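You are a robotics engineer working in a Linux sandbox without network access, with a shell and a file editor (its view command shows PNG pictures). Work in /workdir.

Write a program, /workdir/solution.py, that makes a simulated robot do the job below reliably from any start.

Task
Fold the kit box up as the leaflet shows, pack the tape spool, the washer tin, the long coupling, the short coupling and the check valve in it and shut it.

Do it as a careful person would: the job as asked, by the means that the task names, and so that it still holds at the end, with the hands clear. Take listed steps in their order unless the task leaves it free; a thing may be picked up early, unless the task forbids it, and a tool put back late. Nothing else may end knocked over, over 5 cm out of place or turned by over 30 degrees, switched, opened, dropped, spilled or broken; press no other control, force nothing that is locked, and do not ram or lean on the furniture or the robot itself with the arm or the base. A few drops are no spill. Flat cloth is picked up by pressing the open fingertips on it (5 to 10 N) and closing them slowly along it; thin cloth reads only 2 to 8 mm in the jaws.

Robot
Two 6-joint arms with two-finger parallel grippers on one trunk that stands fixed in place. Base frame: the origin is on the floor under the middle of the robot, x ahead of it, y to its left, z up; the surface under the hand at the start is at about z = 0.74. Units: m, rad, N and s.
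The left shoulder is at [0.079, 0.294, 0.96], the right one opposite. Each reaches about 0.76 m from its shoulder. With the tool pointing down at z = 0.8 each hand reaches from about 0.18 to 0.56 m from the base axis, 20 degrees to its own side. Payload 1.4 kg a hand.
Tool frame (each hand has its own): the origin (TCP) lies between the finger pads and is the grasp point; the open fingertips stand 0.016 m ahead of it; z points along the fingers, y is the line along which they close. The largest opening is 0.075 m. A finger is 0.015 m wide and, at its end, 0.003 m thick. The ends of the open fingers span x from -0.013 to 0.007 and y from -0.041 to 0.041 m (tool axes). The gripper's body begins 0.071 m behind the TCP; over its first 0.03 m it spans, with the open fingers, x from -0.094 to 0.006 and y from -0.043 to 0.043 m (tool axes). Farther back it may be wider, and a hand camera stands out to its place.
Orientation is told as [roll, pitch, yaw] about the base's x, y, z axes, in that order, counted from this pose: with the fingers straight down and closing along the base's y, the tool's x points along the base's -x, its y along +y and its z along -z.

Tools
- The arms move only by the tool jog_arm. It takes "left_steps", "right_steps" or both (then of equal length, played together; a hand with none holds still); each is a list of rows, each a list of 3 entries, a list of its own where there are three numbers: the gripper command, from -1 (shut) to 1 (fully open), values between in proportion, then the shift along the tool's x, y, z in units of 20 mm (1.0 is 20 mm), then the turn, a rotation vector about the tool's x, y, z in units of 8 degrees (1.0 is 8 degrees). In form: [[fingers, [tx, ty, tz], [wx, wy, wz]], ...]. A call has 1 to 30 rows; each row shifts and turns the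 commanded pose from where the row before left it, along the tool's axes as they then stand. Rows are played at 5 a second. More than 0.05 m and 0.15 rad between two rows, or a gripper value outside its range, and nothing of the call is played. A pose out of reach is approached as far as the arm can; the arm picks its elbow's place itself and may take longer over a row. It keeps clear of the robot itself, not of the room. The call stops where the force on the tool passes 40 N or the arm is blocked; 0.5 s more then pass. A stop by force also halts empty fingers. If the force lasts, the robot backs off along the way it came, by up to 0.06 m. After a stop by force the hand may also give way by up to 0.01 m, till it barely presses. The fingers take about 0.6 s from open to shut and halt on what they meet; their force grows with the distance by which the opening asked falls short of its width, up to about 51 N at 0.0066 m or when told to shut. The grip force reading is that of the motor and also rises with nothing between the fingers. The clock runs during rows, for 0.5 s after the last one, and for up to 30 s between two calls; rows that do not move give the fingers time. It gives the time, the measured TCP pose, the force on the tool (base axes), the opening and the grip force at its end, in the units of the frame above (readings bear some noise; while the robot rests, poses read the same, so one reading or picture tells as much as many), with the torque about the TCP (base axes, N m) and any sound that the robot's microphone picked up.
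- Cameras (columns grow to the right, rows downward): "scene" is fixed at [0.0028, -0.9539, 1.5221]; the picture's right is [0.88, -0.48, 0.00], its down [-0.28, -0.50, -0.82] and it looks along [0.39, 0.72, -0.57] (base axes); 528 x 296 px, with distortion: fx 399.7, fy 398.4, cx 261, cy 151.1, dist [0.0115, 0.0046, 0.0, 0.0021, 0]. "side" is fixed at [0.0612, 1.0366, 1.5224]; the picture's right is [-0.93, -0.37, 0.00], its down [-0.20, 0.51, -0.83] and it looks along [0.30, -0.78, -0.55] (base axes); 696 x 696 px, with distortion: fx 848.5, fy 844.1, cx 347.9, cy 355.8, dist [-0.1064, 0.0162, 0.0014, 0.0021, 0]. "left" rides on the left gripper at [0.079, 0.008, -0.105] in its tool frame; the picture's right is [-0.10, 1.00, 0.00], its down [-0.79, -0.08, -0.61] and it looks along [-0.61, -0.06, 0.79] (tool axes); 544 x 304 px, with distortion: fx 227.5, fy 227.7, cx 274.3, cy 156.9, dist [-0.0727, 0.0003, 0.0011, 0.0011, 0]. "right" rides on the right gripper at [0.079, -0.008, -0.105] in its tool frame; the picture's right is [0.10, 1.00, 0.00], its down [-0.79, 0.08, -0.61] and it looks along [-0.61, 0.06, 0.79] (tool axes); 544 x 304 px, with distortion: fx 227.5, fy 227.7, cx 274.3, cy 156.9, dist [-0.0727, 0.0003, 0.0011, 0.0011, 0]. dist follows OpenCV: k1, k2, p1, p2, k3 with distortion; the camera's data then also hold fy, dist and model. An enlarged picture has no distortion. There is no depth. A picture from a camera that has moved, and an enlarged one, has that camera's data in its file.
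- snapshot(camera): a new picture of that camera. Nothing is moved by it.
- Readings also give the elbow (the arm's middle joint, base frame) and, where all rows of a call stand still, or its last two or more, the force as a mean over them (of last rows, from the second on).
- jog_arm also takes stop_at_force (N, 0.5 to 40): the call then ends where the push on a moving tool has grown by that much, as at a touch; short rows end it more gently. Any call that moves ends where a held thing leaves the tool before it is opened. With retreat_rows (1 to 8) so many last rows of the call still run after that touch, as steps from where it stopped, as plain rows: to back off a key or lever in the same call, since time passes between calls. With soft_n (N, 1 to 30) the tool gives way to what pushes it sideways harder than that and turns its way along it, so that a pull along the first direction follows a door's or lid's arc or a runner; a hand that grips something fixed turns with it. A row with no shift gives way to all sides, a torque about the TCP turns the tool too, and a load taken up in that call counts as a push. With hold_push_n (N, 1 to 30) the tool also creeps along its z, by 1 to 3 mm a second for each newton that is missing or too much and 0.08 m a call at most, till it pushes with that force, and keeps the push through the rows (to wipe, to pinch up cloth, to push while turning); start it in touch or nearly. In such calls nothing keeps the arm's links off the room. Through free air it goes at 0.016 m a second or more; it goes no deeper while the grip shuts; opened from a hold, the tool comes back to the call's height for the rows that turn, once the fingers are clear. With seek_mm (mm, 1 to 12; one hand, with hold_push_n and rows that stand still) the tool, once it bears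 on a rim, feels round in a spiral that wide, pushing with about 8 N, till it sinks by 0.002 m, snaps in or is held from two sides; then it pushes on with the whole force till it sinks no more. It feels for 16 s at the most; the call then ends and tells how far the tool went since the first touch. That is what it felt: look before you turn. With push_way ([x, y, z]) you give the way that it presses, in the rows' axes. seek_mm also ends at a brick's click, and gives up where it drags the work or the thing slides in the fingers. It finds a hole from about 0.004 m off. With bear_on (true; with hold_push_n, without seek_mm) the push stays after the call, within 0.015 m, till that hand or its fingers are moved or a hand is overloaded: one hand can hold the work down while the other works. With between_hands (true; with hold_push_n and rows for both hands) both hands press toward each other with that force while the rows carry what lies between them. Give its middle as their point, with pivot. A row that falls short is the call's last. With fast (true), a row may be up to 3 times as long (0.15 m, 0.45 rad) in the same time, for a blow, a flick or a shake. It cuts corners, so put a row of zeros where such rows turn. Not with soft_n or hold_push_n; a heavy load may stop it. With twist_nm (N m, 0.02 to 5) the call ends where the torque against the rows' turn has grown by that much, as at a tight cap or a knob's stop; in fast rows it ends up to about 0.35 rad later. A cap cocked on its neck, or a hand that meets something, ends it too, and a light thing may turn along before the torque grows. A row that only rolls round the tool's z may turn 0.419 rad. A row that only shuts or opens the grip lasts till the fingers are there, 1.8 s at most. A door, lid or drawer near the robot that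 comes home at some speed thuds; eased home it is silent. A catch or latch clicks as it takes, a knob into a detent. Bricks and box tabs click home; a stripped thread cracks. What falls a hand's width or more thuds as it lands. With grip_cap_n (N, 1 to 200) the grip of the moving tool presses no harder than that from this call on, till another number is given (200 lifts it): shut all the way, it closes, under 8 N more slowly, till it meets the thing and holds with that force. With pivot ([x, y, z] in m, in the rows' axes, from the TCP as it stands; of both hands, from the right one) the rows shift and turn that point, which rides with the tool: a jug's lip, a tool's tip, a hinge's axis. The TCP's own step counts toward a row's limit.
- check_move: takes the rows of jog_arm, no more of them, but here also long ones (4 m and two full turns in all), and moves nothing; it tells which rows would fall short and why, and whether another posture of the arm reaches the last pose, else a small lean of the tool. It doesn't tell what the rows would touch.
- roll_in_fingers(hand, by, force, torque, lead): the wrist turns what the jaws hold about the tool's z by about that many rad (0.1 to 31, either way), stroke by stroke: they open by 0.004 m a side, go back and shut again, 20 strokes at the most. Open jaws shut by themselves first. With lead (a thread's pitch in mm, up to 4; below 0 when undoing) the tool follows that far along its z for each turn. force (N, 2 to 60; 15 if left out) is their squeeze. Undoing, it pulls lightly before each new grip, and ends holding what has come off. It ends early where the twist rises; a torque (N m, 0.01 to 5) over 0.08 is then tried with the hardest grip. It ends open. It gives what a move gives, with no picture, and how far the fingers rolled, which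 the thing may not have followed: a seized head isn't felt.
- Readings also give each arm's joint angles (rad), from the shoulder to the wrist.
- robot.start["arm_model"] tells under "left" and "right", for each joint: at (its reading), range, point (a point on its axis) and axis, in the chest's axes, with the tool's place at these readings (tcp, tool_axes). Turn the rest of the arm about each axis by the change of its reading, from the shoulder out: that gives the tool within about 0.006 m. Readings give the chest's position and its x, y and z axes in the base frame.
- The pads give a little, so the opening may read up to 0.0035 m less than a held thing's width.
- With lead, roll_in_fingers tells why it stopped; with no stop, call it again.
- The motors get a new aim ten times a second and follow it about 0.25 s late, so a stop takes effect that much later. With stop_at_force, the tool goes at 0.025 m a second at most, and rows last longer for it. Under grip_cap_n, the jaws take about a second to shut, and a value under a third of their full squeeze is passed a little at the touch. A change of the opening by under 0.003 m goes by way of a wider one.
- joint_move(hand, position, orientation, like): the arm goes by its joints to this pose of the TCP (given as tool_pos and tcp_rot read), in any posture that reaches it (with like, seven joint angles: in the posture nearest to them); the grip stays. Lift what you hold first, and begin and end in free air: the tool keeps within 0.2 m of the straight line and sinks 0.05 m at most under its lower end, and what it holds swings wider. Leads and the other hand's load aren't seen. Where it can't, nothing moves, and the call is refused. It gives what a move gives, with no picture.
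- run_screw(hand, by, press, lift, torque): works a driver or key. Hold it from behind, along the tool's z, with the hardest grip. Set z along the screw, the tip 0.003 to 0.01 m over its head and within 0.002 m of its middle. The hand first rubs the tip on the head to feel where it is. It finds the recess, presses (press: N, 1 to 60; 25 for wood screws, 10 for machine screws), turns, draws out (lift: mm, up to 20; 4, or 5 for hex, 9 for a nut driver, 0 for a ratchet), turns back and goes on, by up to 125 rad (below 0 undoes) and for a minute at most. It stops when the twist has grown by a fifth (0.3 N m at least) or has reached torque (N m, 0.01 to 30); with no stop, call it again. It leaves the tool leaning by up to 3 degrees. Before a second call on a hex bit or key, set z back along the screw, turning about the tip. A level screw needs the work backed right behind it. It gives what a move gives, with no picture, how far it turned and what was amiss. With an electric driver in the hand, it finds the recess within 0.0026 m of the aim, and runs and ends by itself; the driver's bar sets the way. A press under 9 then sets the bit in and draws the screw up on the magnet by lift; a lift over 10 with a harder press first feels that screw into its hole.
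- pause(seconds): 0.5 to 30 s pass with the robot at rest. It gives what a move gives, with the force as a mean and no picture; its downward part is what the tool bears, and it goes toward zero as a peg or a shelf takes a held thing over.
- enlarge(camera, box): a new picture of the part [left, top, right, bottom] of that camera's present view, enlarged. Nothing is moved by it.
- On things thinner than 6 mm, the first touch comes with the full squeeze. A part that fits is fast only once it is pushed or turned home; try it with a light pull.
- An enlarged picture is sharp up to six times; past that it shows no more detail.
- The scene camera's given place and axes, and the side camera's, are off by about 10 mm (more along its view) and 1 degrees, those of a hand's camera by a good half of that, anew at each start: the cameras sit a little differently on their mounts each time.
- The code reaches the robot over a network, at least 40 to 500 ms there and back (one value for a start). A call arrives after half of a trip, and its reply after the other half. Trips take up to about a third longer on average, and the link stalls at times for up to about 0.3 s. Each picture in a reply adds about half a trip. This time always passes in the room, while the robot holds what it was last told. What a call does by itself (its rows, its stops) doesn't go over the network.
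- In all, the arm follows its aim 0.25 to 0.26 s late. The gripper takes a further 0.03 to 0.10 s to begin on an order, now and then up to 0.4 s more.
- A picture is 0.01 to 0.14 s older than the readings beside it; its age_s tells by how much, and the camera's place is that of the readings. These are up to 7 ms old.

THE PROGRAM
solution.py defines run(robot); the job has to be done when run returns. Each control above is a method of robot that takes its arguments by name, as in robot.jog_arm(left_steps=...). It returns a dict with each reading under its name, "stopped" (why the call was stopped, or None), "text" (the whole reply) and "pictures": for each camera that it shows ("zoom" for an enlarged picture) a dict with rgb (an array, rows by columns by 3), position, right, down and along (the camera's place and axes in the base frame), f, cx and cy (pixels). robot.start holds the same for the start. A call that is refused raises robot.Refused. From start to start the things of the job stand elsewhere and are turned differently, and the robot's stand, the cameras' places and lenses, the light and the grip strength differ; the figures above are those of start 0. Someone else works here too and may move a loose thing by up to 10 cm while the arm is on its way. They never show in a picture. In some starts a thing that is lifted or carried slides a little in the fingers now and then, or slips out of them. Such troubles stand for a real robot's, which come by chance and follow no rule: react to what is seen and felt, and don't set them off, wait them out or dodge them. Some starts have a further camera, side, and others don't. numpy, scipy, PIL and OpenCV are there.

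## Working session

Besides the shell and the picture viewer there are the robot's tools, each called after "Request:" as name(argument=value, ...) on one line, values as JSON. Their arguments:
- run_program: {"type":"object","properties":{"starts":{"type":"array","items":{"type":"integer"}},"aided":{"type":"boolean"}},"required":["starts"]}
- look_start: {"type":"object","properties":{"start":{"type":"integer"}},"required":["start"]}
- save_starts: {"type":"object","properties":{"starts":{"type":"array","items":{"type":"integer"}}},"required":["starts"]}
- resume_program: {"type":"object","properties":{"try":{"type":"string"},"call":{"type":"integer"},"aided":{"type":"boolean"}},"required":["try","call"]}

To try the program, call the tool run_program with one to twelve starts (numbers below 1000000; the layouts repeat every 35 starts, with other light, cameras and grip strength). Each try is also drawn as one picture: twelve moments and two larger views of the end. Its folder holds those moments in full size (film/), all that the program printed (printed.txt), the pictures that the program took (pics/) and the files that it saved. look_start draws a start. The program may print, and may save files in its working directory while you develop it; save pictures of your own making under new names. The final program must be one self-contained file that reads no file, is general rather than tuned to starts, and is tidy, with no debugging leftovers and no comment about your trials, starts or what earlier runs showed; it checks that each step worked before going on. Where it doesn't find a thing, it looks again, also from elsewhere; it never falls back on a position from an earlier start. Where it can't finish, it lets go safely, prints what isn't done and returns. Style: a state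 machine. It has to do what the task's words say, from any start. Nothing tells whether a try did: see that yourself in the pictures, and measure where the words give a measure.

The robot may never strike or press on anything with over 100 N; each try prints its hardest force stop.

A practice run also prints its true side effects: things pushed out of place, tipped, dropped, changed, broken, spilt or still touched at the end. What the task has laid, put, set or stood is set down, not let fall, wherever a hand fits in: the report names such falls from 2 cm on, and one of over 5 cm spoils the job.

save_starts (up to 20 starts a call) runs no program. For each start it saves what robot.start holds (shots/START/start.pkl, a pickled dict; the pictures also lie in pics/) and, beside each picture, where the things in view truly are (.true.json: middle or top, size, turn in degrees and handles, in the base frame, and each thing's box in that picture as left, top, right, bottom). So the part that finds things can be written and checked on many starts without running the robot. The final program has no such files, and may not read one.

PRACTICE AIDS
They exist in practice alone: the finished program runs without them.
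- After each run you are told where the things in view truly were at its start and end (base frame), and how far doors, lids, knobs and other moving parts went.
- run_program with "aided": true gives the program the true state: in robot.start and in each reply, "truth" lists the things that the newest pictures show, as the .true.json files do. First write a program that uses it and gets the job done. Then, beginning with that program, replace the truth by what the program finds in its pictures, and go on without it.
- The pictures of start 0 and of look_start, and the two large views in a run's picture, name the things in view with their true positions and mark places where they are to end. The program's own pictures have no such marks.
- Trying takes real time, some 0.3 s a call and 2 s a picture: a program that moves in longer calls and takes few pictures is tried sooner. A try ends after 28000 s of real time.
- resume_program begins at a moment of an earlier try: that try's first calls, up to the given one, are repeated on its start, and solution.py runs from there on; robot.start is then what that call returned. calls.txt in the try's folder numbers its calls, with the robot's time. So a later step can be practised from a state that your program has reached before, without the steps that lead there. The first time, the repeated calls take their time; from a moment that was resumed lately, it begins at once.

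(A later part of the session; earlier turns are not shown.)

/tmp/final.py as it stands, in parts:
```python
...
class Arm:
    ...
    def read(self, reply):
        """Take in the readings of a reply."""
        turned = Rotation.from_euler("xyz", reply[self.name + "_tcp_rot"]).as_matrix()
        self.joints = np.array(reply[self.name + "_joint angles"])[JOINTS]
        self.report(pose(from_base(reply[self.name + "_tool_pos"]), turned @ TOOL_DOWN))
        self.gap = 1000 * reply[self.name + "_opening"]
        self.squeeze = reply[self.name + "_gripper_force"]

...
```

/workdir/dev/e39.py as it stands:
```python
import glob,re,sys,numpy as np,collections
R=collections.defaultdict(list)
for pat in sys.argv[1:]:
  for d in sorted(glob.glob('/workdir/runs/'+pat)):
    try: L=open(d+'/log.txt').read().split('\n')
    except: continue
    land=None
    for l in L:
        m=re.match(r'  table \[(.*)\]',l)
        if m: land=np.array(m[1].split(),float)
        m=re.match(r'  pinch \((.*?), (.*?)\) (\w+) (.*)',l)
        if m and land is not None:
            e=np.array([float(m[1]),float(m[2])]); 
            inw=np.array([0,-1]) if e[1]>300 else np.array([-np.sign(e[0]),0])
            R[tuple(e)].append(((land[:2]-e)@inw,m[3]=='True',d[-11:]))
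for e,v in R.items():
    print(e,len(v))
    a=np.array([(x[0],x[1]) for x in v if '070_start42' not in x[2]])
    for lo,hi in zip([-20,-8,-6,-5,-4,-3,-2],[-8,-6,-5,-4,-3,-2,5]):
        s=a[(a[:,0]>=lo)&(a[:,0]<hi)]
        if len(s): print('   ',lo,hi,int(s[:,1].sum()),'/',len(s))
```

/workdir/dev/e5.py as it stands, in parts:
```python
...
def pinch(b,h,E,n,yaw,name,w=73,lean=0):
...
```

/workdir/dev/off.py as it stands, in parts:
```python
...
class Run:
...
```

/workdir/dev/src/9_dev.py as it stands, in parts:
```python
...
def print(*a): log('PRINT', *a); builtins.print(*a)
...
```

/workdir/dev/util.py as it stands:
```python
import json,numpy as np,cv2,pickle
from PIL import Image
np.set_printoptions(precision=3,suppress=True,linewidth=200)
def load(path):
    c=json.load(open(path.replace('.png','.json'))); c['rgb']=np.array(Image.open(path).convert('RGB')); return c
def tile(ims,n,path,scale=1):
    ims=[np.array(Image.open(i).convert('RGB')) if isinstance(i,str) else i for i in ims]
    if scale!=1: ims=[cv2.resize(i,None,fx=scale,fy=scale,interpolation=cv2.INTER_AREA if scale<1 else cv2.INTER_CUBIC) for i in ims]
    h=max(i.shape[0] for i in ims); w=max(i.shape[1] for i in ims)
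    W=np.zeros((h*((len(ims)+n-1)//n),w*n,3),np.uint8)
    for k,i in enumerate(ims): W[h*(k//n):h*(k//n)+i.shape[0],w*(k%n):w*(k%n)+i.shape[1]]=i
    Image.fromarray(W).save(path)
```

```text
start 44: the program ran to its end; ended at 1415 s after 601 calls; force stops 1, the hardest at 40 N; side effects: none; picture: runs/074_start44/film.png
truly, at the start (base frame, m): kit box middle [0.373, -0.012, 0.741], turned -19.0 degrees; tape spool middle [0.27, 0.477, 0.748], turned -151.0 degrees; kit box inside top [0.373, -0.011, 0.743], turned -19.0 degrees; washer tin middle [0.489, 0.433, 0.75], turned 51.0 degrees; long coupling middle [0.607, -0.366, 0.761], turned 8.0 degrees; short coupling middle [0.352, -0.28, 0.754], turned -4.0 degrees; check valve middle [0.519, -0.119, 0.752], turned 161.0 degrees; kit box left back ear middle [0.294, 0.122, 0.741], turned to 0.0 degrees (shut 90.0, open 0.0); kit box left lid wing middle [0.337, 0.214, 0.741], turned to 0.0 degrees (shut 90.0, open 0.0); kit box back wall middle [0.405, 0.085, 0.741], turned to -0.0 degrees (shut 90.0, open 0.0); kit box left side middle [0.262, 0.025, 0.741], turned to 0.0 degrees (shut 90.0, open 0.0); kit box lid middle [0.437, 0.177, 0.741], turned to 0.0 degrees (shut 90.0, open 0.0); kit box lid flap middle [0.466, 0.264, 0.741], turned to 0.0 degrees (shut 90.0, open 0.0); kit box left front ear middle [0.229, -0.072, 0.741], turned to -0.0 degrees (shut 90.0, open 0.0); kit box right back ear middle [0.516, 0.047, 0.741], turned to 0.0 degrees (shut 90.0, open 0.0); kit box right lid wing middle [0.538, 0.145, 0.741], turned to 0.0 degrees (shut 90.0, open 0.0)
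truly, at the end (base frame, m): kit box middle [0.391, -0.047, 0.741], turned -1.0 degrees; tape spool middle [0.347, -0.067, 0.751], turned -168.0 degrees; kit box inside top [0.391, -0.045, 0.743], turned -1.0 degrees; washer tin middle [0.428, -0.071, 0.753], turned -31.0 degrees; long coupling middle [0.382, -0.02, 0.764], turned 48.0 degrees; short coupling middle [0.432, -0.016, 0.757], turned 68.0 degrees; check valve middle [0.34, -0.01, 0.755], turned -115.0 degrees; kit box wall top middle [0.39, -0.12, 0.793], turned to 79.3 degrees (shut 90.0, open 0.0); kit box left front ear middle [0.327, -0.119, 0.767], turned to 89.6 degrees (shut 90.0, open 0.0); kit box front wall middle [0.39, -0.124, 0.767], turned to 89.5 degrees (shut 90.0, open 0.0); kit box inner wall middle [0.39, -0.116, 0.769], turned to 99.8 degrees (shut 90.0, open 0.0); kit box lid flap middle [0.39, -0.112, 0.766], turned to 85.4 degrees (shut 90.0, open 0.0); kit box right front ear middle [0.452, -0.121, 0.767], turned to 89.6 degrees (shut 90.0, open 0.0); kit box lid middle [0.391, -0.04, 0.79], turned to 94.4 degrees (shut 90.0, open 0.0); kit box left side middle [0.3, -0.045, 0.767], turned to 89.7 degrees (shut 90.0, open 0.0); kit box left lid wing middle [0.305, -0.04, 0.77], turned to 92.4 degrees (shut 90.0, open 0.0)
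truly, parts that move: kit box left back ear turns from 90 (shut) to 0 (open) degrees: 0 at the start, -78.8 to 148.8 on the way, 89.5 at the end; kit box left lid wing turns from 90 (shut) to 0 (open) degrees: 0 at the start, 0 to 172 on the way, 92.4 at the end; kit box back wall turns from 90 (shut) to 0 (open) degrees: -0 at the start, -1.4 to 90.5 on the way, 87.7 at the end; kit box left side turns from 90 (shut) to 0 (open) degrees: 0 at the start, 0 to 161.6 on the way, 89.7 at the end; kit box lid turns from 90 (shut) to 0 (open) degrees: 0 at the start, -0.2 to 94.4 on the way, 94.4 at the end; kit box lid flap turns from 90 (shut) to 0 (open) degrees: 0 at the start, 0 to 120.3 on the way, 85.4 at the end; kit box left front ear turns from 90 (shut) to 0 (open) degrees: -0 at the start, -78.9 to 149.6 on the way, 89.6 at the end; kit box right back ear turns from 90 (shut) to 0 (open) degrees: 0 at the start, -78.3 to 150 on the way, 89.5 at the end
The box is folded, packed and shut.

start 45: the program ran to its end; ended at 1579 s after 625 calls; force stops 0; side effects: none; picture: runs/074_start45/film.png
truly, at the start (base frame, m): kit box middle [0.486, -0.128, 0.741], turned 6.0 degrees; tape spool middle [0.432, 0.244, 0.748], turned 88.0 degrees; kit box inside top [0.486, -0.126, 0.743], turned 6.0 degrees; washer tin middle [0.752, 0.217, 0.75], turned -67.0 degrees; long coupling middle [0.338, -0.443, 0.761], turned 40.0 degrees; short coupling middle [0.314, -0.197, 0.754], turned -21.0 degrees; check valve middle [0.407, -0.378, 0.752], turned -154.0 degrees; kit box left lid wing middle [0.361, 0.064, 0.741], turned to 0.0 degrees (shut 90.0, open 0.0); kit box left back ear middle [0.36, -0.038, 0.741], turned to 0.0 degrees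 (shut 90.0, open 0.0); kit box left front ear middle [0.38, -0.241, 0.741], turned to -0.0 degrees (shut 90.0, open 0.0); kit box left side middle [0.37, -0.139, 0.741], turned to 0.0 degrees (shut 90.0, open 0.0); kit box lid middle [0.467, 0.071, 0.741], turned to 0.0 degrees (shut 90.0, open 0.0); kit box back wall middle [0.476, -0.026, 0.741], turned to -0.0 degrees (shut 90.0, open 0.0); kit box front wall middle [0.496, -0.229, 0.741], turned to -0.0 degrees (shut 90.0, open 0.0); kit box wall top middle [0.499, -0.258, 0.741], turned to -0.0 degrees (shut 90.0, open 0.0); kit box inner wall middle [0.502, -0.286, 0.741], turned to -0.0 degrees (shut 90.0, open 0.0)
truly, at the end (base frame, m): kit box middle [0.384, -0.045, 0.741], turned 0.0 degrees; washer tin middle [0.427, -0.073, 0.753], turned -123.0 degrees; long coupling middle [0.382, -0.019, 0.764], turned 89.0 degrees; short coupling middle [0.429, -0.015, 0.757], turned 37.0 degrees; check valve middle [0.338, -0.011, 0.755], turned -35.0 degrees; kit box wall top middle [0.384, -0.119, 0.793], turned to 80.3 degrees (shut 90.0, open 0.0); kit box left front ear middle [0.322, -0.119, 0.767], turned to 89.6 degrees (shut 90.0, open 0.0); kit box front wall middle [0.384, -0.122, 0.767], turned to 89.5 degrees (shut 90.0, open 0.0); kit box inner wall middle [0.384, -0.115, 0.769], turned to 98.8 degrees (shut 90.0, open 0.0); kit box lid flap middle [0.384, -0.111, 0.765], turned to 85.0 degrees (shut 90.0, open 0.0); kit box right front ear middle [0.447, -0.119, 0.767], turned to 89.6 degrees (shut 90.0, open 0.0); kit box lid middle [0.384, -0.038, 0.789], turned to 94.8 degrees (shut 90.0, open 0.0); kit box left side middle [0.293, -0.045, 0.767], turned to 89.7 degrees (shut 90.0, open 0.0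); kit box left lid wing middle [0.298, -0.04, 0.77], turned to 92.3 degrees (shut 90.0, open 0.0); kit box left back ear middle [0.322, 0.028, 0.767], turned to 89.7 degrees (shut 90.0, open 0.0); kit box back wall middle [0.385, 0.032, 0.767], turned to 87.7 degrees (shut 90.0, open 0.0)
truly, parts that move: kit box left lid wing turns from 90 (shut) to 0 (open) degrees: 0 at the start, 0 to 172 on the way, 92.3 at the end; kit box left back ear turns from 90 (shut) to 0 (open) degrees: 0 at the start, -78.9 to 148.3 on the way, 89.7 at the end; kit box left front ear turns from 90 (shut) to 0 (open) degrees: -0 at the start, -78.9 to 150.5 on the way, 89.6 at the end; kit box left side turns from 90 (shut) to 0 (open) degrees: 0 at the start, 0 to 161.7 on the way, 89.7 at the end; kit box lid turns from 90 (shut) to 0 (open) degrees: 0 at the start, -0.7 to 94.8 on the way, 94.8 at the end; kit box back wall turns from 90 (shut) to 0 (open) degrees: -0 at the start, -1.5 to 90.5 on the way, 87.7 at the end; kit box front wall turns from 90 (shut) to 0 (open) degrees: -0 at the start, -0.1 to 90.9 on the way, 89.5 at the end; kit box wall top turns from 90 (shut) to 0 (open) degrees: -0 at the start, -0 to 98.5 on the way, 80.3 at the end
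While creasing the back wall: a move fell short.
The box is folded, packed and shut.

start 46: the program ran to its end; ended at 1728 s after 764 calls; force stops 0; side effects: none; picture: runs/074_start46/film.png
truly, at the start (base frame, m): kit box middle [0.432, -0.079, 0.741], turned 6.0 degrees; tape spool middle [0.336, 0.315, 0.748], turned 141.0 degrees; kit box inside top [0.432, -0.077, 0.743], turned 6.0 degrees; washer tin middle [0.581, 0.331, 0.75], turned -47.0 degrees; long coupling middle [0.584, -0.366, 0.761], turned 178.0 degrees; short coupling middle [0.447, -0.289, 0.754], turned 5.0 degrees; check valve middle [0.349, -0.328, 0.752], turned -58.0 degrees; kit box left back ear middle [0.305, 0.01, 0.741], turned to 0.0 degrees (shut 90.0, open 0.0); kit box left lid wing middle [0.304, 0.111, 0.741], turned to 0.0 degrees (shut 90.0, open 0.0); kit box left front ear middle [0.327, -0.193, 0.741], turned to -0.0 degrees (shut 90.0, open 0.0); kit box left side middle [0.315, -0.092, 0.741], turned to 0.0 degrees (shut 90.0, open 0.0); kit box back wall middle [0.421, 0.023, 0.741], turned to -0.0 degrees (shut 90.0, open 0.0); kit box wall top middle [0.446, -0.209, 0.741], turned to -0.0 degrees (shut 90.0, open 0.0); kit box front wall middle [0.443, -0.181, 0.741], turned to -0.0 degrees (shut 90.0, open 0.0); kit box lid middle [0.411, 0.119, 0.741], turned to 0.0 degrees (shut 90.0, open 0.0); kit box inner wall middle [0.449, -0.238, 0.741], turned to -0.0 degrees (shut 90.0, open 0.0)
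truly, at the end (base frame, m): kit box middle [0.397, -0.046, 0.741], turned -6.0 degrees; tape spool middle [0.351, -0.066, 0.751], turned -175.0 degrees; washer tin middle [0.435, -0.075, 0.753], turned -120.0 degrees; long coupling middle [0.392, -0.018, 0.764], turned -158.0 degrees; kit box wall top middle [0.39, -0.119, 0.793], turned to 78.3 degrees (shut 90.0, open 0.0); kit box front wall middle [0.389, -0.123, 0.767], turned to 89.6 degrees (shut 90.0, open 0.0); kit box inner wall middle [0.39, -0.116, 0.769], turned to 100.7 degrees (shut 90.0, open 0.0); kit box lid flap middle [0.39, -0.111, 0.766], turned to 85.2 degrees (shut 90.0, open 0.0); kit box right front ear middle [0.452, -0.126, 0.767], turned to 89.6 degrees (shut 90.0, open 0.0); kit box lid middle [0.398, -0.039, 0.79], turned to 94.6 degrees (shut 90.0, open 0.0); kit box left side middle [0.306, -0.037, 0.767], turned to 89.7 degrees (shut 90.0, open 0.0); kit box left lid wing middle [0.311, -0.033, 0.77], turned to 91.1 degrees (shut 90.0, open 0.0); kit box left back ear middle [0.342, 0.033, 0.767], turned to 89.5 degrees (shut 90.0, open 0.0); kit box back wall middle [0.405, 0.031, 0.767], turned to 87.7 degrees (shut 90.0, open 0.0); kit box right side middle [0.488, -0.056, 0.767], turned to 89.7 degrees (shut 90.0, open 0.0); kit box right lid wing middle [0.484, -0.051, 0.77], turned to 91.5 degrees (shut 90.0, open 0.0)
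truly, parts that move: kit box left back ear turns from 90 (shut) to 0 (open) degrees: 0 at the start, -78 to 148.8 on the way, 89.5 at the end; kit box left lid wing turns from 90 (shut) to 0 (open) degrees: 0 at the start, -0.3 to 172 on the way, 91.1 at the end; kit box left front ear turns from 90 (shut) to 0 (open) degrees: -0 at the start, -78 to 150.6 on the way, 89.6 at the end; kit box left side turns from 90 (shut) to 0 (open) degrees: 0 at the start, -0.2 to 161.1 on the way, 89.7 at the end; kit box back wall turns from 90 (shut) to 0 (open) degrees: -0 at the start, -1.4 to 90.5 on the way, 87.7 at the end; kit box wall top turns from 90 (shut) to 0 (open) degrees: -0 at the start, -0 to 98 on the way, 78.3 at the end; kit box front wall turns from 90 (shut) to 0 (open) degrees: -0 at the start, -0.1 to 91.7 on the way, 89.6 at the end; kit box lid turns from 90 (shut) to 0 (open) degrees: 0 at the start, -0.3 to 94.6 on the way, 94.6 at the end
While standing the side walls up: a move was stopped.
While standing the side walls up: a move fell short.
While standing the side walls up: a move fell short.
The box is folded, packed and shut.

start 47: the program ran to its end; ended at 1553 s after 606 calls; force stops 0; side effects: none; picture: runs/074_start47/film.png
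truly, at the start (base frame, m): kit box middle [0.459, 0.034, 0.741], turned 13.0 degrees; tape spool middle [0.543, 0.418, 0.748], turned 172.0 degrees; kit box inside top [0.459, 0.035, 0.743], turned 13.0 degrees; washer tin middle [0.455, 0.453, 0.75], turned 177.0 degrees; long coupling middle [0.276, -0.206, 0.761], turned -1.0 degrees; short coupling middle [0.357, -0.239, 0.754], turned -69.0 degrees; check valve middle [0.298, -0.272, 0.752], turned -108.0 degrees; kit box left lid wing middle [0.309, 0.206, 0.741], turned to 0.0 degrees (shut 90.0, open 0.0); kit box lid middle [0.414, 0.228, 0.741], turned to 0.0 degrees (shut 90.0, open 0.0); kit box lid flap middle [0.392, 0.317, 0.741], turned to 0.0 degrees (shut 90.0, open 0.0); kit box left back ear middle [0.322, 0.106, 0.741], turned to 0.0 degrees (shut 90.0, open 0.0); kit box back wall middle [0.436, 0.133, 0.741], turned to -0.0 degrees (shut 90.0, open 0.0); kit box left front ear middle [0.369, -0.093, 0.741], turned to -0.0 degrees (shut 90.0, open 0.0); kit box left side middle [0.345, 0.007, 0.741], turned to 0.0 degrees (shut 90.0, open 0.0); kit box right lid wing middle [0.517, 0.255, 0.741], turned to 0.0 degrees (shut 90.0, open 0.0); kit box right back ear middle [0.55, 0.159, 0.741], turned to 0.0 degrees (shut 90.0, open 0.0)
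truly, at the end (base frame, m): kit box middle [0.389, -0.045, 0.741], turned -1.0 degrees; tape spool middle [0.335, -0.059, 0.751], turned -157.0 degrees; washer tin middle [0.429, -0.067, 0.753], turned 90.0 degrees; long coupling middle [0.384, -0.019, 0.764], turned -46.0 degrees; short coupling middle [0.433, -0.015, 0.757], turned -10.0 degrees; check valve middle [0.342, -0.01, 0.755], turned -16.0 degrees; kit box wall top middle [0.388, -0.118, 0.793], turned to 79.5 degrees (shut 90.0, open 0.0); kit box front wall middle [0.388, -0.121, 0.767], turned to 89.5 degrees (shut 90.0, open 0.0); kit box inner wall middle [0.388, -0.114, 0.769], turned to 99.6 degrees (shut 90.0, open 0.0); kit box lid flap middle [0.388, -0.11, 0.765], turned to 84.8 degrees (shut 90.0, open 0.0); kit box right front ear middle [0.45, -0.119, 0.767], turned to 89.6 degrees (shut 90.0, open 0.0); kit box lid middle [0.389, -0.038, 0.789], turned to 94.9 degrees (shut 90.0, open 0.0); kit box left side middle [0.297, -0.043, 0.767], turned to 89.7 degrees (shut 90.0, open 0.0); kit box left lid wing middle [0.303, -0.039, 0.77], turned to 92.2 degrees (shut 90.0, open 0.0); kit box left back ear middle [0.327, 0.03, 0.767], turned to 89.8 degrees (shut 90.0, open 0.0); kit box back wall middle [0.39, 0.033, 0.767], turned to 87.7 degrees (shut 90.0, open 0.0)
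truly, parts that move: kit box left lid wing turns from 90 (shut) to 0 (open) degrees: 0 at the start, 0 to 172 on the way, 92.2 at the end; kit box lid turns from 90 (shut) to 0 (open) degrees: 0 at the start, -1 to 94.9 on the way, 94.9 at the end; kit box lid flap turns from 90 (shut) to 0 (open) degrees: 0 at the start, 0 to 117.1 on the way, 84.8 at the end; kit box left back ear turns from 90 (shut) to 0 (open) degrees: 0 at the start, -78.8 to 149.4 on the way, 89.8 at the end; kit box back wall turns from 90 (shut) to 0 (open) degrees: -0 at the start, -1.5 to 90.5 on the way, 87.7 at the end; kit box left front ear turns from 90 (shut) to 0 (open) degrees: -0 at the start, -78.8 to 149.8 on the way, 89.6 at the end; kit box left side turns from 90 (shut) to 0 (open) degrees: 0 at the start, 0 to 161.7 on the way, 89.7 at the end; kit box right lid wing turns from 90 (shut) to 0 (open) degrees: 0 at the start, 0 to 172 on the way, 92.5 at the end
While packing the parts: a move fell short.
The box is folded, packed and shut.

start 49: the program ran to its end; ended at 1317 s after 547 calls; force stops 0; side effects: none; picture: runs/074_start49/film.png
truly, at the start (base frame, m): kit box middle [0.499, 0.012, 0.741], turned 171.0 degrees; tape spool middle [0.376, 0.48, 0.748], turned 11.0 degrees; kit box inside top [0.499, 0.01, 0.743], turned 171.0 degrees; washer tin middle [0.46, 0.284, 0.75], turned 174.0 degrees; long coupling middle [0.327, -0.09, 0.761], turned -102.0 degrees; short coupling middle [0.436, -0.371, 0.754], turned 120.0 degrees; check valve middle [0.542, -0.364, 0.752], turned -101.0 degrees; kit box right lid wing middle [0.362, -0.171, 0.741], turned to 0.0 degrees (shut 90.0, open 0.0); kit box right front ear middle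 [0.4, 0.132, 0.741], turned to -0.0 degrees (shut 90.0, open 0.0); kit box right back ear middle [0.367, -0.07, 0.741], turned to 0.0 degrees (shut 90.0, open 0.0); kit box right side middle [0.383, 0.031, 0.741], turned to 0.0 degrees (shut 90.0, open 0.0); kit box lid middle [0.468, -0.185, 0.741], turned to 0.0 degrees (shut 90.0, open 0.0); kit box lid flap middle [0.453, -0.276, 0.741], turned to 0.0 degrees (shut 90.0, open 0.0); kit box back wall middle [0.483, -0.089, 0.741], turned to -0.0 degrees (shut 90.0, open 0.0); kit box front wall middle [0.515, 0.113, 0.741], turned to -0.0 degrees (shut 90.0, open 0.0); kit box wall top middle [0.52, 0.142, 0.741], turned to -0.0 degrees (shut 90.0, open 0.0)
truly, at the end (base frame, m): kit box middle [0.388, 0.046, 0.741], turned -179.0 degrees; tape spool middle [0.344, 0.068, 0.751], turned -64.0 degrees; kit box inside top [0.388, 0.045, 0.743], turned -179.0 degrees; washer tin middle [0.427, 0.071, 0.753], turned 43.0 degrees; long coupling middle [0.38, 0.015, 0.764], turned -166.0 degrees; short coupling middle [0.429, 0.011, 0.757], turned 152.0 degrees; check valve middle [0.34, 0.009, 0.755], turned -11.0 degrees; kit box wall top middle [0.386, 0.12, 0.793], turned to 79.7 degrees (shut 90.0, open 0.0); kit box right front ear middle [0.324, 0.119, 0.767], turned to 89.6 degrees (shut 90.0, open 0.0); kit box front wall middle [0.386, 0.123, 0.767], turned to 89.5 degrees (shut 90.0, open 0.0); kit box inner wall middle [0.386, 0.116, 0.769], turned to 99.4 degrees (shut 90.0, open 0.0); kit box lid flap middle [0.387, 0.111, 0.766], turned to 85.2 degrees (shut 90.0, open 0.0); kit box left front ear middle [0.449, 0.121, 0.767], turned to 89.6 degrees (shut 90.0, open 0.0); kit box lid middle [0.388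, 0.039, 0.79], turned to 94.6 degrees (shut 90.0, open 0.0); kit box right side middle [0.296, 0.045, 0.767], turned to 89.7 degrees (shut 90.0, open 0.0); kit box right lid wing middle [0.301, 0.04, 0.77], turned to 91.6 degrees (shut 90.0, open 0.0)
truly, parts that move: kit box right lid wing turns from 90 (shut) to 0 (open) degrees: 0 at the start, -0.1 to 172 on the way, 91.6 at the end; kit box right front ear turns from 90 (shut) to 0 (open) degrees: -0 at the start, -78.8 to 149.9 on the way, 89.6 at the end; kit box right back ear turns from 90 (shut) to 0 (open) degrees: 0 at the start, -78.8 to 150 on the way, 89.5 at the end; kit box right side turns from 90 (shut) to 0 (open) degrees: 0 at the start, 0 to 161.4 on the way, 89.7 at the end; kit box lid turns from 90 (shut) to 0 (open) degrees: 0 at the start, -0.5 to 94.6 on the way, 94.6 at the end; kit box lid flap turns from 90 (shut) to 0 (open) degrees: 0 at the start, 0 to 117 on the way, 85.2 at the end; kit box back wall turns from 90 (shut) to 0 (open) degrees: -0 at the start, -1.5 to 90.5 on the way, 87.7 at the end; kit box front wall turns from 90 (shut) to 0 (open) degrees: -0 at the start, -0.1 to 91.2 on the way, 89.5 at the end
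The box is folded, packed and shut.

start 50: the program ran to its end; ended at 1580 s after 639 calls; force stops 0; side effects: none; picture: runs/074_start50/film.png
truly, at the start (base frame, m): kit box middle [0.453, 0.035, 0.741], turned 158.0 degrees; tape spool middle [0.483, 0.308, 0.748], turned -50.0 degrees; kit box inside top [0.452, 0.034, 0.743], turned 158.0 degrees; washer tin middle [0.647, 0.302, 0.75], turned 34.0 degrees; long coupling middle [0.414, -0.367, 0.761], turned 8.0 degrees; short coupling middle [0.632, -0.109, 0.754], turned -113.0 degrees; check valve middle [0.59, -0.285, 0.752], turned 119.0 degrees; kit box lid middle [0.378, -0.149, 0.741], turned to -0.0 degrees (shut 90.0, open 0.0); kit box lid flap middle [0.343, -0.235, 0.741], turned to 0.0 degrees (shut 90.0, open 0.0); kit box right lid wing middle [0.278, -0.112, 0.741], turned to 0.0 degrees (shut 90.0, open 0.0); kit box back wall middle [0.414, -0.06, 0.741], turned to -0.0 degrees (shut 90.0, open 0.0); kit box left lid wing middle [0.475, -0.192, 0.741], turned to 0.0 degrees (shut 90.0, open 0.0); kit box right back ear middle [0.306, -0.015, 0.741], turned to 0.0 degrees (shut 90.0, open 0.0); kit box left back ear middle [0.523, -0.103, 0.741], turned to 0.0 degrees (shut 90.0, open 0.0); kit box right side middle [0.344, 0.079, 0.741], turned to 0.0 degrees (shut 90.0, open 0.0); kit box left side middle [0.561, -0.009, 0.741], turned to -0.0 degrees (shut 90.0, open 0.0)
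truly, at the end (base frame, m): kit box middle [0.389, 0.042, 0.741], turned -179.0 degrees; tape spool middle [0.346, 0.059, 0.751], turned -89.0 degrees; kit box inside top [0.389, 0.04, 0.743], turned -179.0 degrees; washer tin middle [0.428, 0.065, 0.753], turned -102.0 degrees; long coupling middle [0.378, 0.01, 0.764], turned 7.0 degrees; short coupling middle [0.43, 0.002, 0.757], turned -52.0 degrees; check valve middle [0.339, 0.001, 0.755], turned -152.0 degrees; kit box wall top middle [0.389, 0.115, 0.793], turned to 80.1 degrees (shut 90.0, open 0.0); kit box right front ear middle [0.326, 0.114, 0.767], turned to 89.6 degrees (shut 90.0, open 0.0); kit box front wall middle [0.389, 0.118, 0.767], turned to 89.5 degrees (shut 90.0, open 0.0); kit box inner wall middle [0.389, 0.111, 0.769], turned to 99.0 degrees (shut 90.0, open 0.0); kit box lid flap middle [0.389, 0.107, 0.765], turned to 85.1 degrees (shut 90.0, open 0.0); kit box left front ear middle [0.451, 0.116, 0.767], turned to 89.6 degrees (shut 90.0, open 0.0); kit box lid middle [0.389, 0.035, 0.789], turned to 94.7 degrees (shut 90.0, open 0.0); kit box right side middle [0.298, 0.041, 0.767], turned to 89.7 degrees (shut 90.0, open 0.0); kit box right lid wing middle [0.303, 0.036, 0.77], turned to 92.4 degrees (shut 90.0, open 0.0)
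truly, parts that move: kit box lid turns from 90 (shut) to 0 (open) degrees: -0 at the start, -1 to 94.7 on the way, 94.7 at the end; kit box lid flap turns from 90 (shut) to 0 (open) degrees: 0 at the start, 0 to 113.8 on the way, 85.1 at the end; kit box right lid wing turns from 90 (shut) to 0 (open) degrees: 0 at the start, 0 to 172 on the way, 92.4 at the end; kit box back wall turns from 90 (shut) to 0 (open) degrees: -0 at the start, -1.4 to 90.5 on the way, 87.7 at the end; kit box left lid wing turns from 90 (shut) to 0 (open) degrees: 0 at the start, 0 to 172 on the way, 92.1 at the end; kit box right back ear turns from 90 (shut) to 0 (open) degrees: 0 at the start, -78.3 to 148.9 on the way, 89.5 at the end; kit box left back ear turns from 90 (shut) to 0 (open) degrees: 0 at the start, -75.3 to 149.8 on the way, 89.5 at the end; kit box right side turns from 90 (shut) to 0 (open) degrees: 0 at the start, 0 to 161.1 on the way, 89.7 at the end
While clearing room to fold: the check valve isn't in the fingers.
The box is folded, packed and shut.

start 70: the program ran to its end; ended at 1429 s after 605 calls; force stops 0; side effects: none; picture: runs/074_start70/film.png
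truly, at the start (base frame, m): kit box middle [0.442, -0.006, 0.741], turned 0.0 degrees; tape spool middle [0.572, 0.346, 0.748], turned -151.0 degrees; kit box inside top [0.442, -0.004, 0.743], turned 0.0 degrees; washer tin middle [0.383, 0.366, 0.75], turned -132.0 degrees; long coupling middle [0.387, -0.314, 0.761], turned -140.0 degrees; short coupling middle [0.331, -0.245, 0.754], turned 6.0 degrees; check valve middle [0.627, -0.122, 0.752], turned -135.0 degrees; kit box left front ear middle [0.325, -0.109, 0.741], turned to -0.0 degrees (shut 90.0, open 0.0); kit box left back ear middle [0.325, 0.096, 0.741], turned to 0.0 degrees (shut 90.0, open 0.0); kit box left lid wing middle [0.335, 0.196, 0.741], turned to 0.0 degrees (shut 90.0, open 0.0); kit box left side middle [0.325, -0.006, 0.741], turned to 0.0 degrees (shut 90.0, open 0.0); kit box back wall middle [0.442, 0.096, 0.741], turned to -0.0 degrees (shut 90.0, open 0.0); kit box wall top middle [0.442, -0.137, 0.741], turned to -0.0 degrees (shut 90.0, open 0.0); kit box front wall middle [0.442, -0.108, 0.741], turned to -0.0 degrees (shut 90.0, open 0.0); kit box inner wall middle [0.442, -0.166, 0.741], turned to -0.0 degrees (shut 90.0, open 0.0); kit box lid middle [0.442, 0.193, 0.741], turned to 0.0 degrees (shut 90.0, open 0.0)
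truly, at the end (base frame, m): kit box middle [0.388, -0.044, 0.741], turned -1.0 degrees; tape spool middle [0.345, -0.067, 0.751], turned -109.0 degrees; kit box inside top [0.388, -0.043, 0.743], turned -1.0 degrees; washer tin middle [0.428, -0.068, 0.753], turned 150.0 degrees; long coupling middle [0.383, -0.014, 0.764], turned -130.0 degrees; short coupling middle [0.434, -0.009, 0.757], turned 70.0 degrees; check valve middle [0.338, -0.006, 0.755], turned -46.0 degrees; kit box wall top middle [0.386, -0.118, 0.793], turned to 77.9 degrees (shut 90.0, open 0.0); kit box left front ear middle [0.324, -0.116, 0.767], turned to 89.6 degrees (shut 90.0, open 0.0); kit box front wall middle [0.386, -0.121, 0.767], turned to 89.6 degrees (shut 90.0, open 0.0); kit box inner wall middle [0.386, -0.114, 0.769], turned to 101.1 degrees (shut 90.0, open 0.0); kit box lid flap middle [0.387, -0.109, 0.765], turned to 84.9 degrees (shut 90.0, open 0.0); kit box right front ear middle [0.449, -0.119, 0.767], turned to 89.6 degrees (shut 90.0, open 0.0); kit box lid middle [0.388, -0.037, 0.789], turned to 94.9 degrees (shut 90.0, open 0.0); kit box left side middle [0.296, -0.042, 0.767], turned to 89.7 degrees (shut 90.0, open 0.0); kit box left lid wing middle [0.302, -0.038, 0.77], turned to 91.6 degrees (shut 90.0, open 0.0)
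truly, parts that move: kit box left front ear turns from 90 (shut) to 0 (open) degrees: -0 at the start, -78.8 to 149.8 on the way, 89.6 at the end; kit box left back ear turns from 90 (shut) to 0 (open) degrees: 0 at the start, -78.8 to 148 on the way, 89.8 at the end; kit box left lid wing turns from 90 (shut) to 0 (open) degrees: 0 at the start, 0 to 172 on the way, 91.6 at the end; kit box left side turns from 90 (shut) to 0 (open) degrees: 0 at the start, 0 to 161.3 on the way, 89.7 at the end; kit box back wall turns from 90 (shut) to 0 (open) degrees: -0 at the start, -1.5 to 90.5 on the way, 87.7 at the end; kit box wall top turns from 90 (shut) to 0 (open) degrees: -0 at the start, -0 to 97.3 on the way, 77.9 at the end; kit box front wall turns from 90 (shut) to 0 (open) degrees: -0 at the start, -0.1 to 91.8 on the way, 89.6 at the end; kit box inner wall turns from 90 (shut) to 0 (open) degrees: -0 at the start, -0 to 111 on the way, 101.1 at the end
While packing the parts: a move fell short.
The box is folded, packed and shut.

start 77: the program ran to its end; ended at 1865 s after 693 calls; force stops 0; side effects: none; picture: runs/074_start77/film.png
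truly, at the start (base frame, m): kit box middle [0.48, -0.018, 0.741], turned -177.0 degrees; tape spool middle [0.6, 0.238, 0.748], turned 68.0 degrees; kit box inside top [0.481, -0.019, 0.743], turned -177.0 degrees; washer tin middle [0.388, 0.226, 0.75], turned 156.0 degrees; long coupling middle [0.457, -0.527, 0.761], turned 88.0 degrees; short coupling middle [0.377, -0.417, 0.754], turned -55.0 degrees; check valve middle [0.566, -0.394, 0.752], turned -9.0 degrees; kit box right lid wing middle [0.386, -0.226, 0.741], turned to 0.0 degrees (shut 90.0, open 0.0); kit box lid flap middle [0.498, -0.309, 0.741], turned to 0.0 degrees (shut 90.0, open 0.0); kit box lid middle [0.492, -0.217, 0.741], turned to 0.0 degrees (shut 90.0, open 0.0); kit box right back ear middle [0.37, -0.126, 0.741], turned to 0.0 degrees (shut 90.0, open 0.0); kit box back wall middle [0.487, -0.12, 0.741], turned to -0.0 degrees (shut 90.0, open 0.0); kit box left lid wing middle [0.599, -0.213, 0.741], turned to 0.0 degrees (shut 90.0, open 0.0); kit box right side middle [0.363, -0.025, 0.741], turned to 0.0 degrees (shut 90.0, open 0.0); kit box left back ear middle [0.603, -0.112, 0.741], turned to 0.0 degrees (shut 90.0, open 0.0); kit box inner wall middle [0.471, 0.142, 0.741], turned to -0.0 degrees (shut 90.0, open 0.0)
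truly, at the end (base frame, m): kit box middle [0.389, 0.054, 0.741], turned -178.0 degrees; tape spool middle [0.341, 0.075, 0.751], turned 33.0 degrees; kit box inside top [0.389, 0.053, 0.743], turned -178.0 degrees; washer tin middle [0.426, 0.079, 0.753], turned 57.0 degrees; long coupling middle [0.383, 0.021, 0.764], turned 103.0 degrees; short coupling middle [0.432, 0.019, 0.757], turned -10.0 degrees; check valve middle [0.341, 0.01, 0.755], turned 91.0 degrees; kit box wall top middle [0.386, 0.128, 0.793], turned to 85.8 degrees (shut 90.0, open 0.0); kit box right front ear middle [0.324, 0.126, 0.767], turned to 89.6 degrees (shut 90.0, open 0.0); kit box front wall middle [0.386, 0.131, 0.767], turned to 89.5 degrees (shut 90.0, open 0.0); kit box inner wall middle [0.386, 0.124, 0.768], turned to 93.4 degrees (shut 90.0, open 0.0); kit box lid flap middle [0.386, 0.12, 0.765], turned to 84.8 degrees (shut 90.0, open 0.0); kit box left front ear middle [0.448, 0.13, 0.767], turned to 89.6 degrees (shut 90.0, open 0.0); kit box lid middle [0.389, 0.047, 0.789], turned to 94.9 degrees (shut 90.0, open 0.0); kit box right side middle [0.297, 0.051, 0.767], turned to 89.7 degrees (shut 90.0, open 0.0); kit box right lid wing middle [0.302, 0.047, 0.77], turned to 91.4 degrees (shut 90.0, open 0.0)
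truly, parts that move: kit box right lid wing turns from 90 (shut) to 0 (open) degrees: 0 at the start, 0 to 172 on the way, 91.4 at the end; kit box lid flap turns from 90 (shut) to 0 (open) degrees: 0 at the start, 0 to 117.3 on the way, 84.8 at the end; kit box lid turns from 90 (shut) to 0 (open) degrees: 0 at the start, -1 to 94.9 on the way, 94.9 at the end; kit box right back ear turns from 90 (shut) to 0 (open) degrees: 0 at the start, -78.9 to 147.8 on the way, 89.6 at the end; kit box back wall turns from 90 (shut) to 0 (open) degrees: -0 at the start, -1.4 to 90.5 on the way, 87.7 at the end; kit box left lid wing turns from 90 (shut) to 0 (open) degrees: 0 at the start, 0 to 172 on the way, 91.7 at the end; kit box right side turns from 90 (shut) to 0 (open) degrees: 0 at the start, 0 to 161.4 on the way, 89.7 at the end; kit box left back ear turns from 90 (shut) to 0 (open) degrees: 0 at the start, -76.8 to 148.7 on the way, 89.6 at the end
While shutting the lid: the lid has sprung open.
The box is folded, packed and shut.

start 88: the program ran to its end; ended at 1524 s after 632 calls; force stops 0; side effects: none; picture: runs/074_start88/film.png
truly, at the start (base frame, m): kit box middle [0.471, -0.104, 0.741], turned -6.0 degrees; tape spool middle [0.324, 0.162, 0.748], turned 89.0 degrees; kit box inside top [0.472, -0.103, 0.743], turned -6.0 degrees; washer tin middle [0.337, 0.282, 0.75], turned 38.0 degrees; long coupling middle [0.592, -0.427, 0.761], turned 54.0 degrees; short coupling middle [0.287, -0.113, 0.754], turned -176.0 degrees; check valve middle [0.339, -0.253, 0.752], turned -154.0 degrees; kit box left back ear middle [0.366, 0.01, 0.741], turned to 0.0 degrees (shut 90.0, open 0.0); kit box left lid wing middle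 [0.388, 0.108, 0.741], turned to 0.0 degrees (shut 90.0, open 0.0); kit box left side middle [0.355, -0.092, 0.741], turned to 0.0 degrees (shut 90.0, open 0.0); kit box left front ear middle [0.344, -0.193, 0.741], turned to -0.0 degrees (shut 90.0, open 0.0); kit box back wall middle [0.483, -0.003, 0.741], turned to -0.0 degrees (shut 90.0, open 0.0); kit box lid middle [0.493, 0.094, 0.741], turned to 0.0 degrees (shut 90.0, open 0.0); kit box inner wall middle [0.454, -0.263, 0.741], turned to -0.0 degrees (shut 90.0, open 0.0); kit box wall top middle [0.457, -0.235, 0.741], turned to -0.0 degrees (shut 90.0, open 0.0); kit box front wall middle [0.46, -0.206, 0.741], turned to -0.0 degrees (shut 90.0, open 0.0)
truly, at the end (base frame, m): kit box middle [0.394, -0.043, 0.741], turned -1.0 degrees; tape spool middle [0.351, -0.062, 0.751], turned 162.0 degrees; kit box inside top [0.394, -0.041, 0.743], turned -1.0 degrees; washer tin middle [0.434, -0.065, 0.753], turned -24.0 degrees; long coupling middle [0.387, -0.013, 0.764], turned 90.0 degrees; short coupling middle [0.434, -0.007, 0.757], turned -156.0 degrees; check valve middle [0.344, -0.004, 0.755], turned -87.0 degrees; kit box wall top middle [0.392, -0.116, 0.793], turned to 79.4 degrees (shut 90.0, open 0.0); kit box left front ear middle [0.33, -0.115, 0.767], turned to 89.6 degrees (shut 90.0, open 0.0); kit box front wall middle [0.392, -0.12, 0.767], turned to 89.5 degrees (shut 90.0, open 0.0); kit box inner wall middle [0.392, -0.112, 0.769], turned to 99.6 degrees (shut 90.0, open 0.0); kit box lid flap middle [0.392, -0.108, 0.765], turned to 84.9 degrees (shut 90.0, open 0.0); kit box right front ear middle [0.455, -0.118, 0.767], turned to 89.6 degrees (shut 90.0, open 0.0); kit box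 lid middle [0.394, -0.036, 0.789], turned to 94.9 degrees (shut 90.0, open 0.0); kit box left side middle [0.303, -0.04, 0.767], turned to 89.7 degrees (shut 90.0, open 0.0); kit box left lid wing middle [0.308, -0.036, 0.77], turned to 91.7 degrees (shut 90.0, open 0.0)
truly, parts that move: kit box left back ear turns from 90 (shut) to 0 (open) degrees: 0 at the start, -77.2 to 148.4 on the way, 89.8 at the end; kit box left lid wing turns from 90 (shut) to 0 (open) degrees: 0 at the start, 0 to 172 on the way, 91.7 at the end; kit box left side turns from 90 (shut) to 0 (open) degrees: 0 at the start, 0 to 160.8 on the way, 89.7 at the end; kit box left front ear turns from 90 (shut) to 0 (open) degrees: -0 at the start, -77.3 to 150.3 on the way, 89.6 at the end; kit box back wall turns from 90 (shut) to 0 (open) degrees: -0 at the start, -1.5 to 90.5 on the way, 87.7 at the end; kit box lid turns from 90 (shut) to 0 (open) degrees: 0 at the start, -0.2 to 94.9 on the way, 94.9 at the end; kit box inner wall turns from 90 (shut) to 0 (open) degrees: -0 at the start, -0 to 110.9 on the way, 99.6 at the end; kit box wall top turns from 90 (shut) to 0 (open) degrees: -0 at the start, -0 to 98.3 on the way, 79.4 at the end
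While packing the parts: the check valve isn't in the fingers.
The box is folded, packed and shut.
```

```bash
cd /workdir; for d in runs/074_*; do echo "## $d"; grep -B3 "^PRINT While" $d/log.txt | cut -c1-230; done; python dev/e39.py '074*' | tr '\n' ' ' | sed 's/np.float64//g; s/((/\n((/g; s/  */ /g'; grep -c "pinch.*False" runs/074_*/log.txt | tr '\n' ' '
```

```text
## runs/074_start36
  close-up check valve 0.78 [ 236.3 -266.3]
    part 56 pick check valve [ 234 -328   12]
  grip check valve 0.0 41.7
PRINT While clearing room to fold: the check valve isn't in the fingers.
## runs/074_start40
    . 504 transfer y=-37
   TEXT 506 transfer ["left hand out of reach, approached as far as the arm can: row 1 (row 1: the arm can't take that pose from this posture; short by 0"]
    part 506 transfer tape spool [349 -53  11]
PRINT While packing the parts: a move fell short.
## runs/074_start43
  close-up tape spool 0.88 [371.6 244.1]
    part 56 pick tape spool [458 253   8]
  grip tape spool 0.0 27.1
PRINT While clearing room to fold: the tape spool isn't in the fingers.
## runs/074_start44
## runs/074_start45
    . 480 carry_by_wall top=81 EnB=81 x=383 y=-35
    . 481 carry_by_wall inner=100 y=-33
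   TEXT 482 carry_by_wall ["left hand out of reach, approached as far as the arm can: row 1 (row 1: the arm can't take that pose from this posture; short by 0"]
PRINT While creasing the back wall: a move fell short.
## runs/074_start46
    . 220 push_over x=376 yaw=-5
   TEXT 221 push_over ['stopped in row 5 (right hand): the arm was blocked; the commanded pose is now the measured one']
    . 221 push_over x=371 yaw=-7
PRINT While standing the side walls up: a move was stopped.
--
  pressed ('side', 1) 157.9651701153814 49.94805152431399
    . 274 push_over Sf=85 EfF=-25 EfB=-25
   TEXT 276 push_over ["right hand out of reach, approached as far as the arm can: row 4 (row 4: the arm would meet the robot's body; short by 0.016 m and"]
PRINT While standing the side walls up: a move fell short.
--
  pressed ('side', 1) 166.55758283258757 48.245201169792125
    . 312 push_over Sf=93 EfF=-41 EfB=-40
   TEXT 314 push_over ["right hand out of reach, approached as far as the arm can: row 4 (row 4: the arm would meet the robot's body; short by 0.007 m and"]
PRINT While standing the side walls up: a move fell short.
## runs/074_start47
    . 491 transfer x=389
   TEXT 492 transfer ["left hand out of reach, approached as far as the arm can: row 1 (row 1: the arm can't take that pose from this posture; short by 0"]
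    part 492 transfer tape spool [341 -58  11]
PRINT While packing the parts: a move fell short.
## runs/074_start49
## runs/074_start50
  close-up check valve 0.48 [ 591.4 -284.5]
    part 67 pick check valve [ 622 -339   12]
  grip check valve 0.0 33.3
PRINT While clearing room to fold: the check valve isn't in the fingers.
## runs/074_start70
    part 523 transfer short coupling [428  -3  88]
    part 524 transfer short coupling [428  -2  20]
   TEXT 527 transfer ["right hand out of reach, approached as far as the arm can: row 1 (row 1: the arm can't take that pose from this posture; short by "]
PRINT While packing the parts: a move fell short.
## runs/074_start77
    . 639 tuck_flap back=72 lid=55 flap=67
    . 640 tuck_flap lid=45
  FIT#40 0.83 386.3 48.3 0.8 (389 50 1) front=91(89) top=85(86) inner=95(93) back=48(72) lid=47(45) flap=55(67) Sn=88(89) Wn=91(93) EnF=84(90) EnB=79(88) Sf=88(89) Wf=92(94) EfF=83(90) EfB=78(88)
PRINT While shutting the lid: the lid has sprung open.
## runs/074_start88
  close-up check valve 0.44 [ 337.8 -383. ]
    part 533 pick check valve [ 385 -338   12]
  grip check valve 0.0 0.0
PRINT While packing the parts: the check valve isn't in the fingers.

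((-142.2), (0.0)) 28 -5 -4 3 / 3 -4 -3 4 / 5 -3 -2 12 / 13 -2 5 5 / 7 
((142.2), (-20.0)) 27 -3 -2 4 / 4 -2 5 20 / 23 
((-130.0), (214.0)) 31 -6 -5 0 / 1 -5 -4 8 / 8 -4 -3 2 / 3 -3 -2 6 / 8 -2 5 6 / 11 
((130.0), (214.0)) 26 -3 -2 3 / 3 -2 5 20 / 23 
((15.0), (313.3)) 24 -4 -3 2 / 2 -3 -2 9 / 10 -2 5 12 / 12 runs/074_start36/log.txt:3 runs/074_start40/log.txt:1 runs/074_start43/log.txt:0 runs/074_start44/log.txt:4 runs/074_start45/log.txt:1 runs/074_start46/log.txt:7 runs/074_start47/log.txt:0 runs/074_start49/log.txt:0 runs/074_start50/log.txt:0 runs/074_start70/log.txt:0 runs/074_start77/log.txt:2 runs/074_start88/log.txt:2 
```

```bash
cd /workdir && for d in runs/074_*; do grep -B4 "pinch.*False" $d/log.txt | grep -E "table|pinch" | tr '\n' ' ' | sed "s/  */ /g; s/\] table/] t/g; s/)\] t/)]\n${d: -2} t/g; s/^ table/${d: -2} t/" ; echo; done | grep . | cut -c1-200; python dev/e37.py '074*' 2>&1 | head -12; grep -h "out of reach" -r runs/074_start{40,45,47,70}/calls.txt | cut -c1-330 | head; python - <<'EOF'
exec(open('/workdir/dev/off.py').read())
for s in (40,45,47,70):
    R=Run(f'074_start{s}')
    for c in R.calls:
        for l in c['r']['text'].split('\n'):
            if 'out of reach' in l: print(s,c['n'],c['args'],l[50:330]); a=l.split()[0]; print('  ',c['r'][a+'_joint angles'])
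EOF
```

```text
 pinch (-142.2, 0) False [(57, 13), (57, 11), (56, 10), (55, 10), (44, 0)]
36 t [-141.8 -0.1 0.7] pinch (-142.2, 0) False [(43, 1), (0, 4)] pinch (142.2, -20) False [(57, 13), (57, 12), (56, 12), (54, 10), (38, 0)] 
 pinch (-130, 214) False [(51, 15), (50, 14), (50, 11), (48, 10), (37, 0)] 
 pinch (142.2, -20) False [(54, 14), (53, 12), (53, 10), (52, 11), (32, 0)] pinch (-130, 214) False [(53, 15), (53, 14), (52, 10), (32, 0)] pinch (130, 214) False [(47, 13), (46, 13), (46, 10), (31, 0
 pinch (130, 214) False [(47, 14), (47, 13), (46, 14), (34, 0)] 
46 t [-144.5 -1. 2.2] pinch (-142.2, 0) False [(43, 0), (30, 1)]
46 t [-141.9 0.8 2.6] pinch (-142.2, 0) False [(44, 0), (27, 1)]
46 t [-131.3 213.5 -1.2] pinch (-130, 214) False [(37, 0), (0, 33)]
46 t [-129.4 213.6 -0.9] pinch (-130, 214) False [(35, 0), (0, 19)] pinch (-130, 214) False [(46, 10), (46, 15), (46, 13), (45, 11), (32, 0)]
46 t [-127.6 213.2 -1.1] pinch (-130, 214) False [(35, 2), (0, 45)] pinch (130, 214) False [(44, 10), (41, 14), (41, 12), (40, 11), (39, 10), (39, 10), (0, 28)] 
 pinch (142.2, -20) False [(56, 10), (56, 15), (56, 13), (26, 0)] pinch (-130, 214) False [(52, 16), (52, 15), (52, 12), (50, 10), (36, 0)] 
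 pinch (-130, 214) False [(51, 11), (51, 16), (50, 14), (50, 10), (38, 0)]
88 t [-129.5 212.8 -0.3] pinch (-130, 214) False [(35, 1), (0, 14)] 
Sn True 24 [-2.6 -0.4 69.9  6.1 -2.2  2.3 54.7  1.5 -2.3  4.5 52.1  1.8] sd [1.3 0.3 1.4 0.3]
Sn False 4 [-1.   1.  71.3  6.3  3.3  0.9 50.  -0.1 16.2  1.3 44.5  0.3] sd [3.5 1.  2.5 1.1]
Sf True 24 [-0.7 -2.5 71.7  7.2  1.7  2.8 55.   2.7  2.5  5.6 54.2  2.9] sd [1.6 0.8 1.7 0.9]
Sf False 3 [-0.5 -3.2 71.9  7.1  0.1  3.  55.9  2.9  0.8  6.  56.2  3.1] sd [1.  0.9 0.7 0.7]
Wn True 22 [-2.9 -2.  61.7  5.4 -1.1  2.6 48.5  2.  -0.7  4.4 47.8  2.2] sd [1.2 0.2 2.5 0.2]
Wn False 9 [-1.5 -1.5 63.1  5.6  1.6  1.8 45.5  1.  12.7  2.6 40.6  1.3] sd [4.2 1.  4.1 1.2]
Wf True 23 [-0.5 -2.3 64.   6.4  1.6  2.4 46.5  2.3  2.6  4.6 46.2  2.4] sd [0.8 0.7 2.1 0.7]
Wf False 3 [-0.5 -2.1 63.9  6.4  0.6  2.1 46.8  2.   1.8  4.3 46.5  2. ] sd [0.6 0.5 0.7 0.4]
flapf True 23 [-1.9 -2.6 62.8  5.9  0.2  2.3 48.1  2.1  0.7  4.1 46.6  1.8] sd [1.1 0.3 2.3 0.2]
flapf False 1 [-2.8 -1.9 62.   5.7 -0.7  2.2 49.2  2.3 -0.7  3.9 49.2  1.8] sd [0. 0. 0. 0.]
Sn 074.36 False 5 [-2.9  6.1 -2.7  2.6 54.1  1.7  4.2  1.8]
Sn 074.36 False 2 [ 0.7  6.3  6.5  0.3 49.4 -0.7 -0.1 -0.1]
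40 506 {'grip_cap_n': 200, 'left_steps': 10} rm can: row 1 (row 1: the arm can't take that pose from this posture; short by 0.0 m and 0.052 rad)
   [0.768, 0.876, 0.0, 1.424, 0.81, 1.468, 1.611]
45 482 {'left_steps': 9} rm can: row 1 (row 1: the arm can't take that pose from this posture; short by 0.0 m and 0.052 rad)
   [0.963, 0.976, 0.0, 1.121, 0.878, 1.84, 0.953]
47 492 {'grip_cap_n': 200, 'left_steps': 10} rm can: row 1 (row 1: the arm can't take that pose from this posture; short by 0.0 m and 0.07 rad)
   [0.766, 0.853, 0.0, 1.468, 0.766, 1.419, 1.599]
70 527 {'grip_cap_n': 200, 'right_steps': 10} arm can: row 1 (row 1: the arm can't take that pose from this posture; short by 0.0 m and 0.052 rad)
   [0.661, 0.827, 0.0, 1.536, 0.442, 1.321, -0.674]
```

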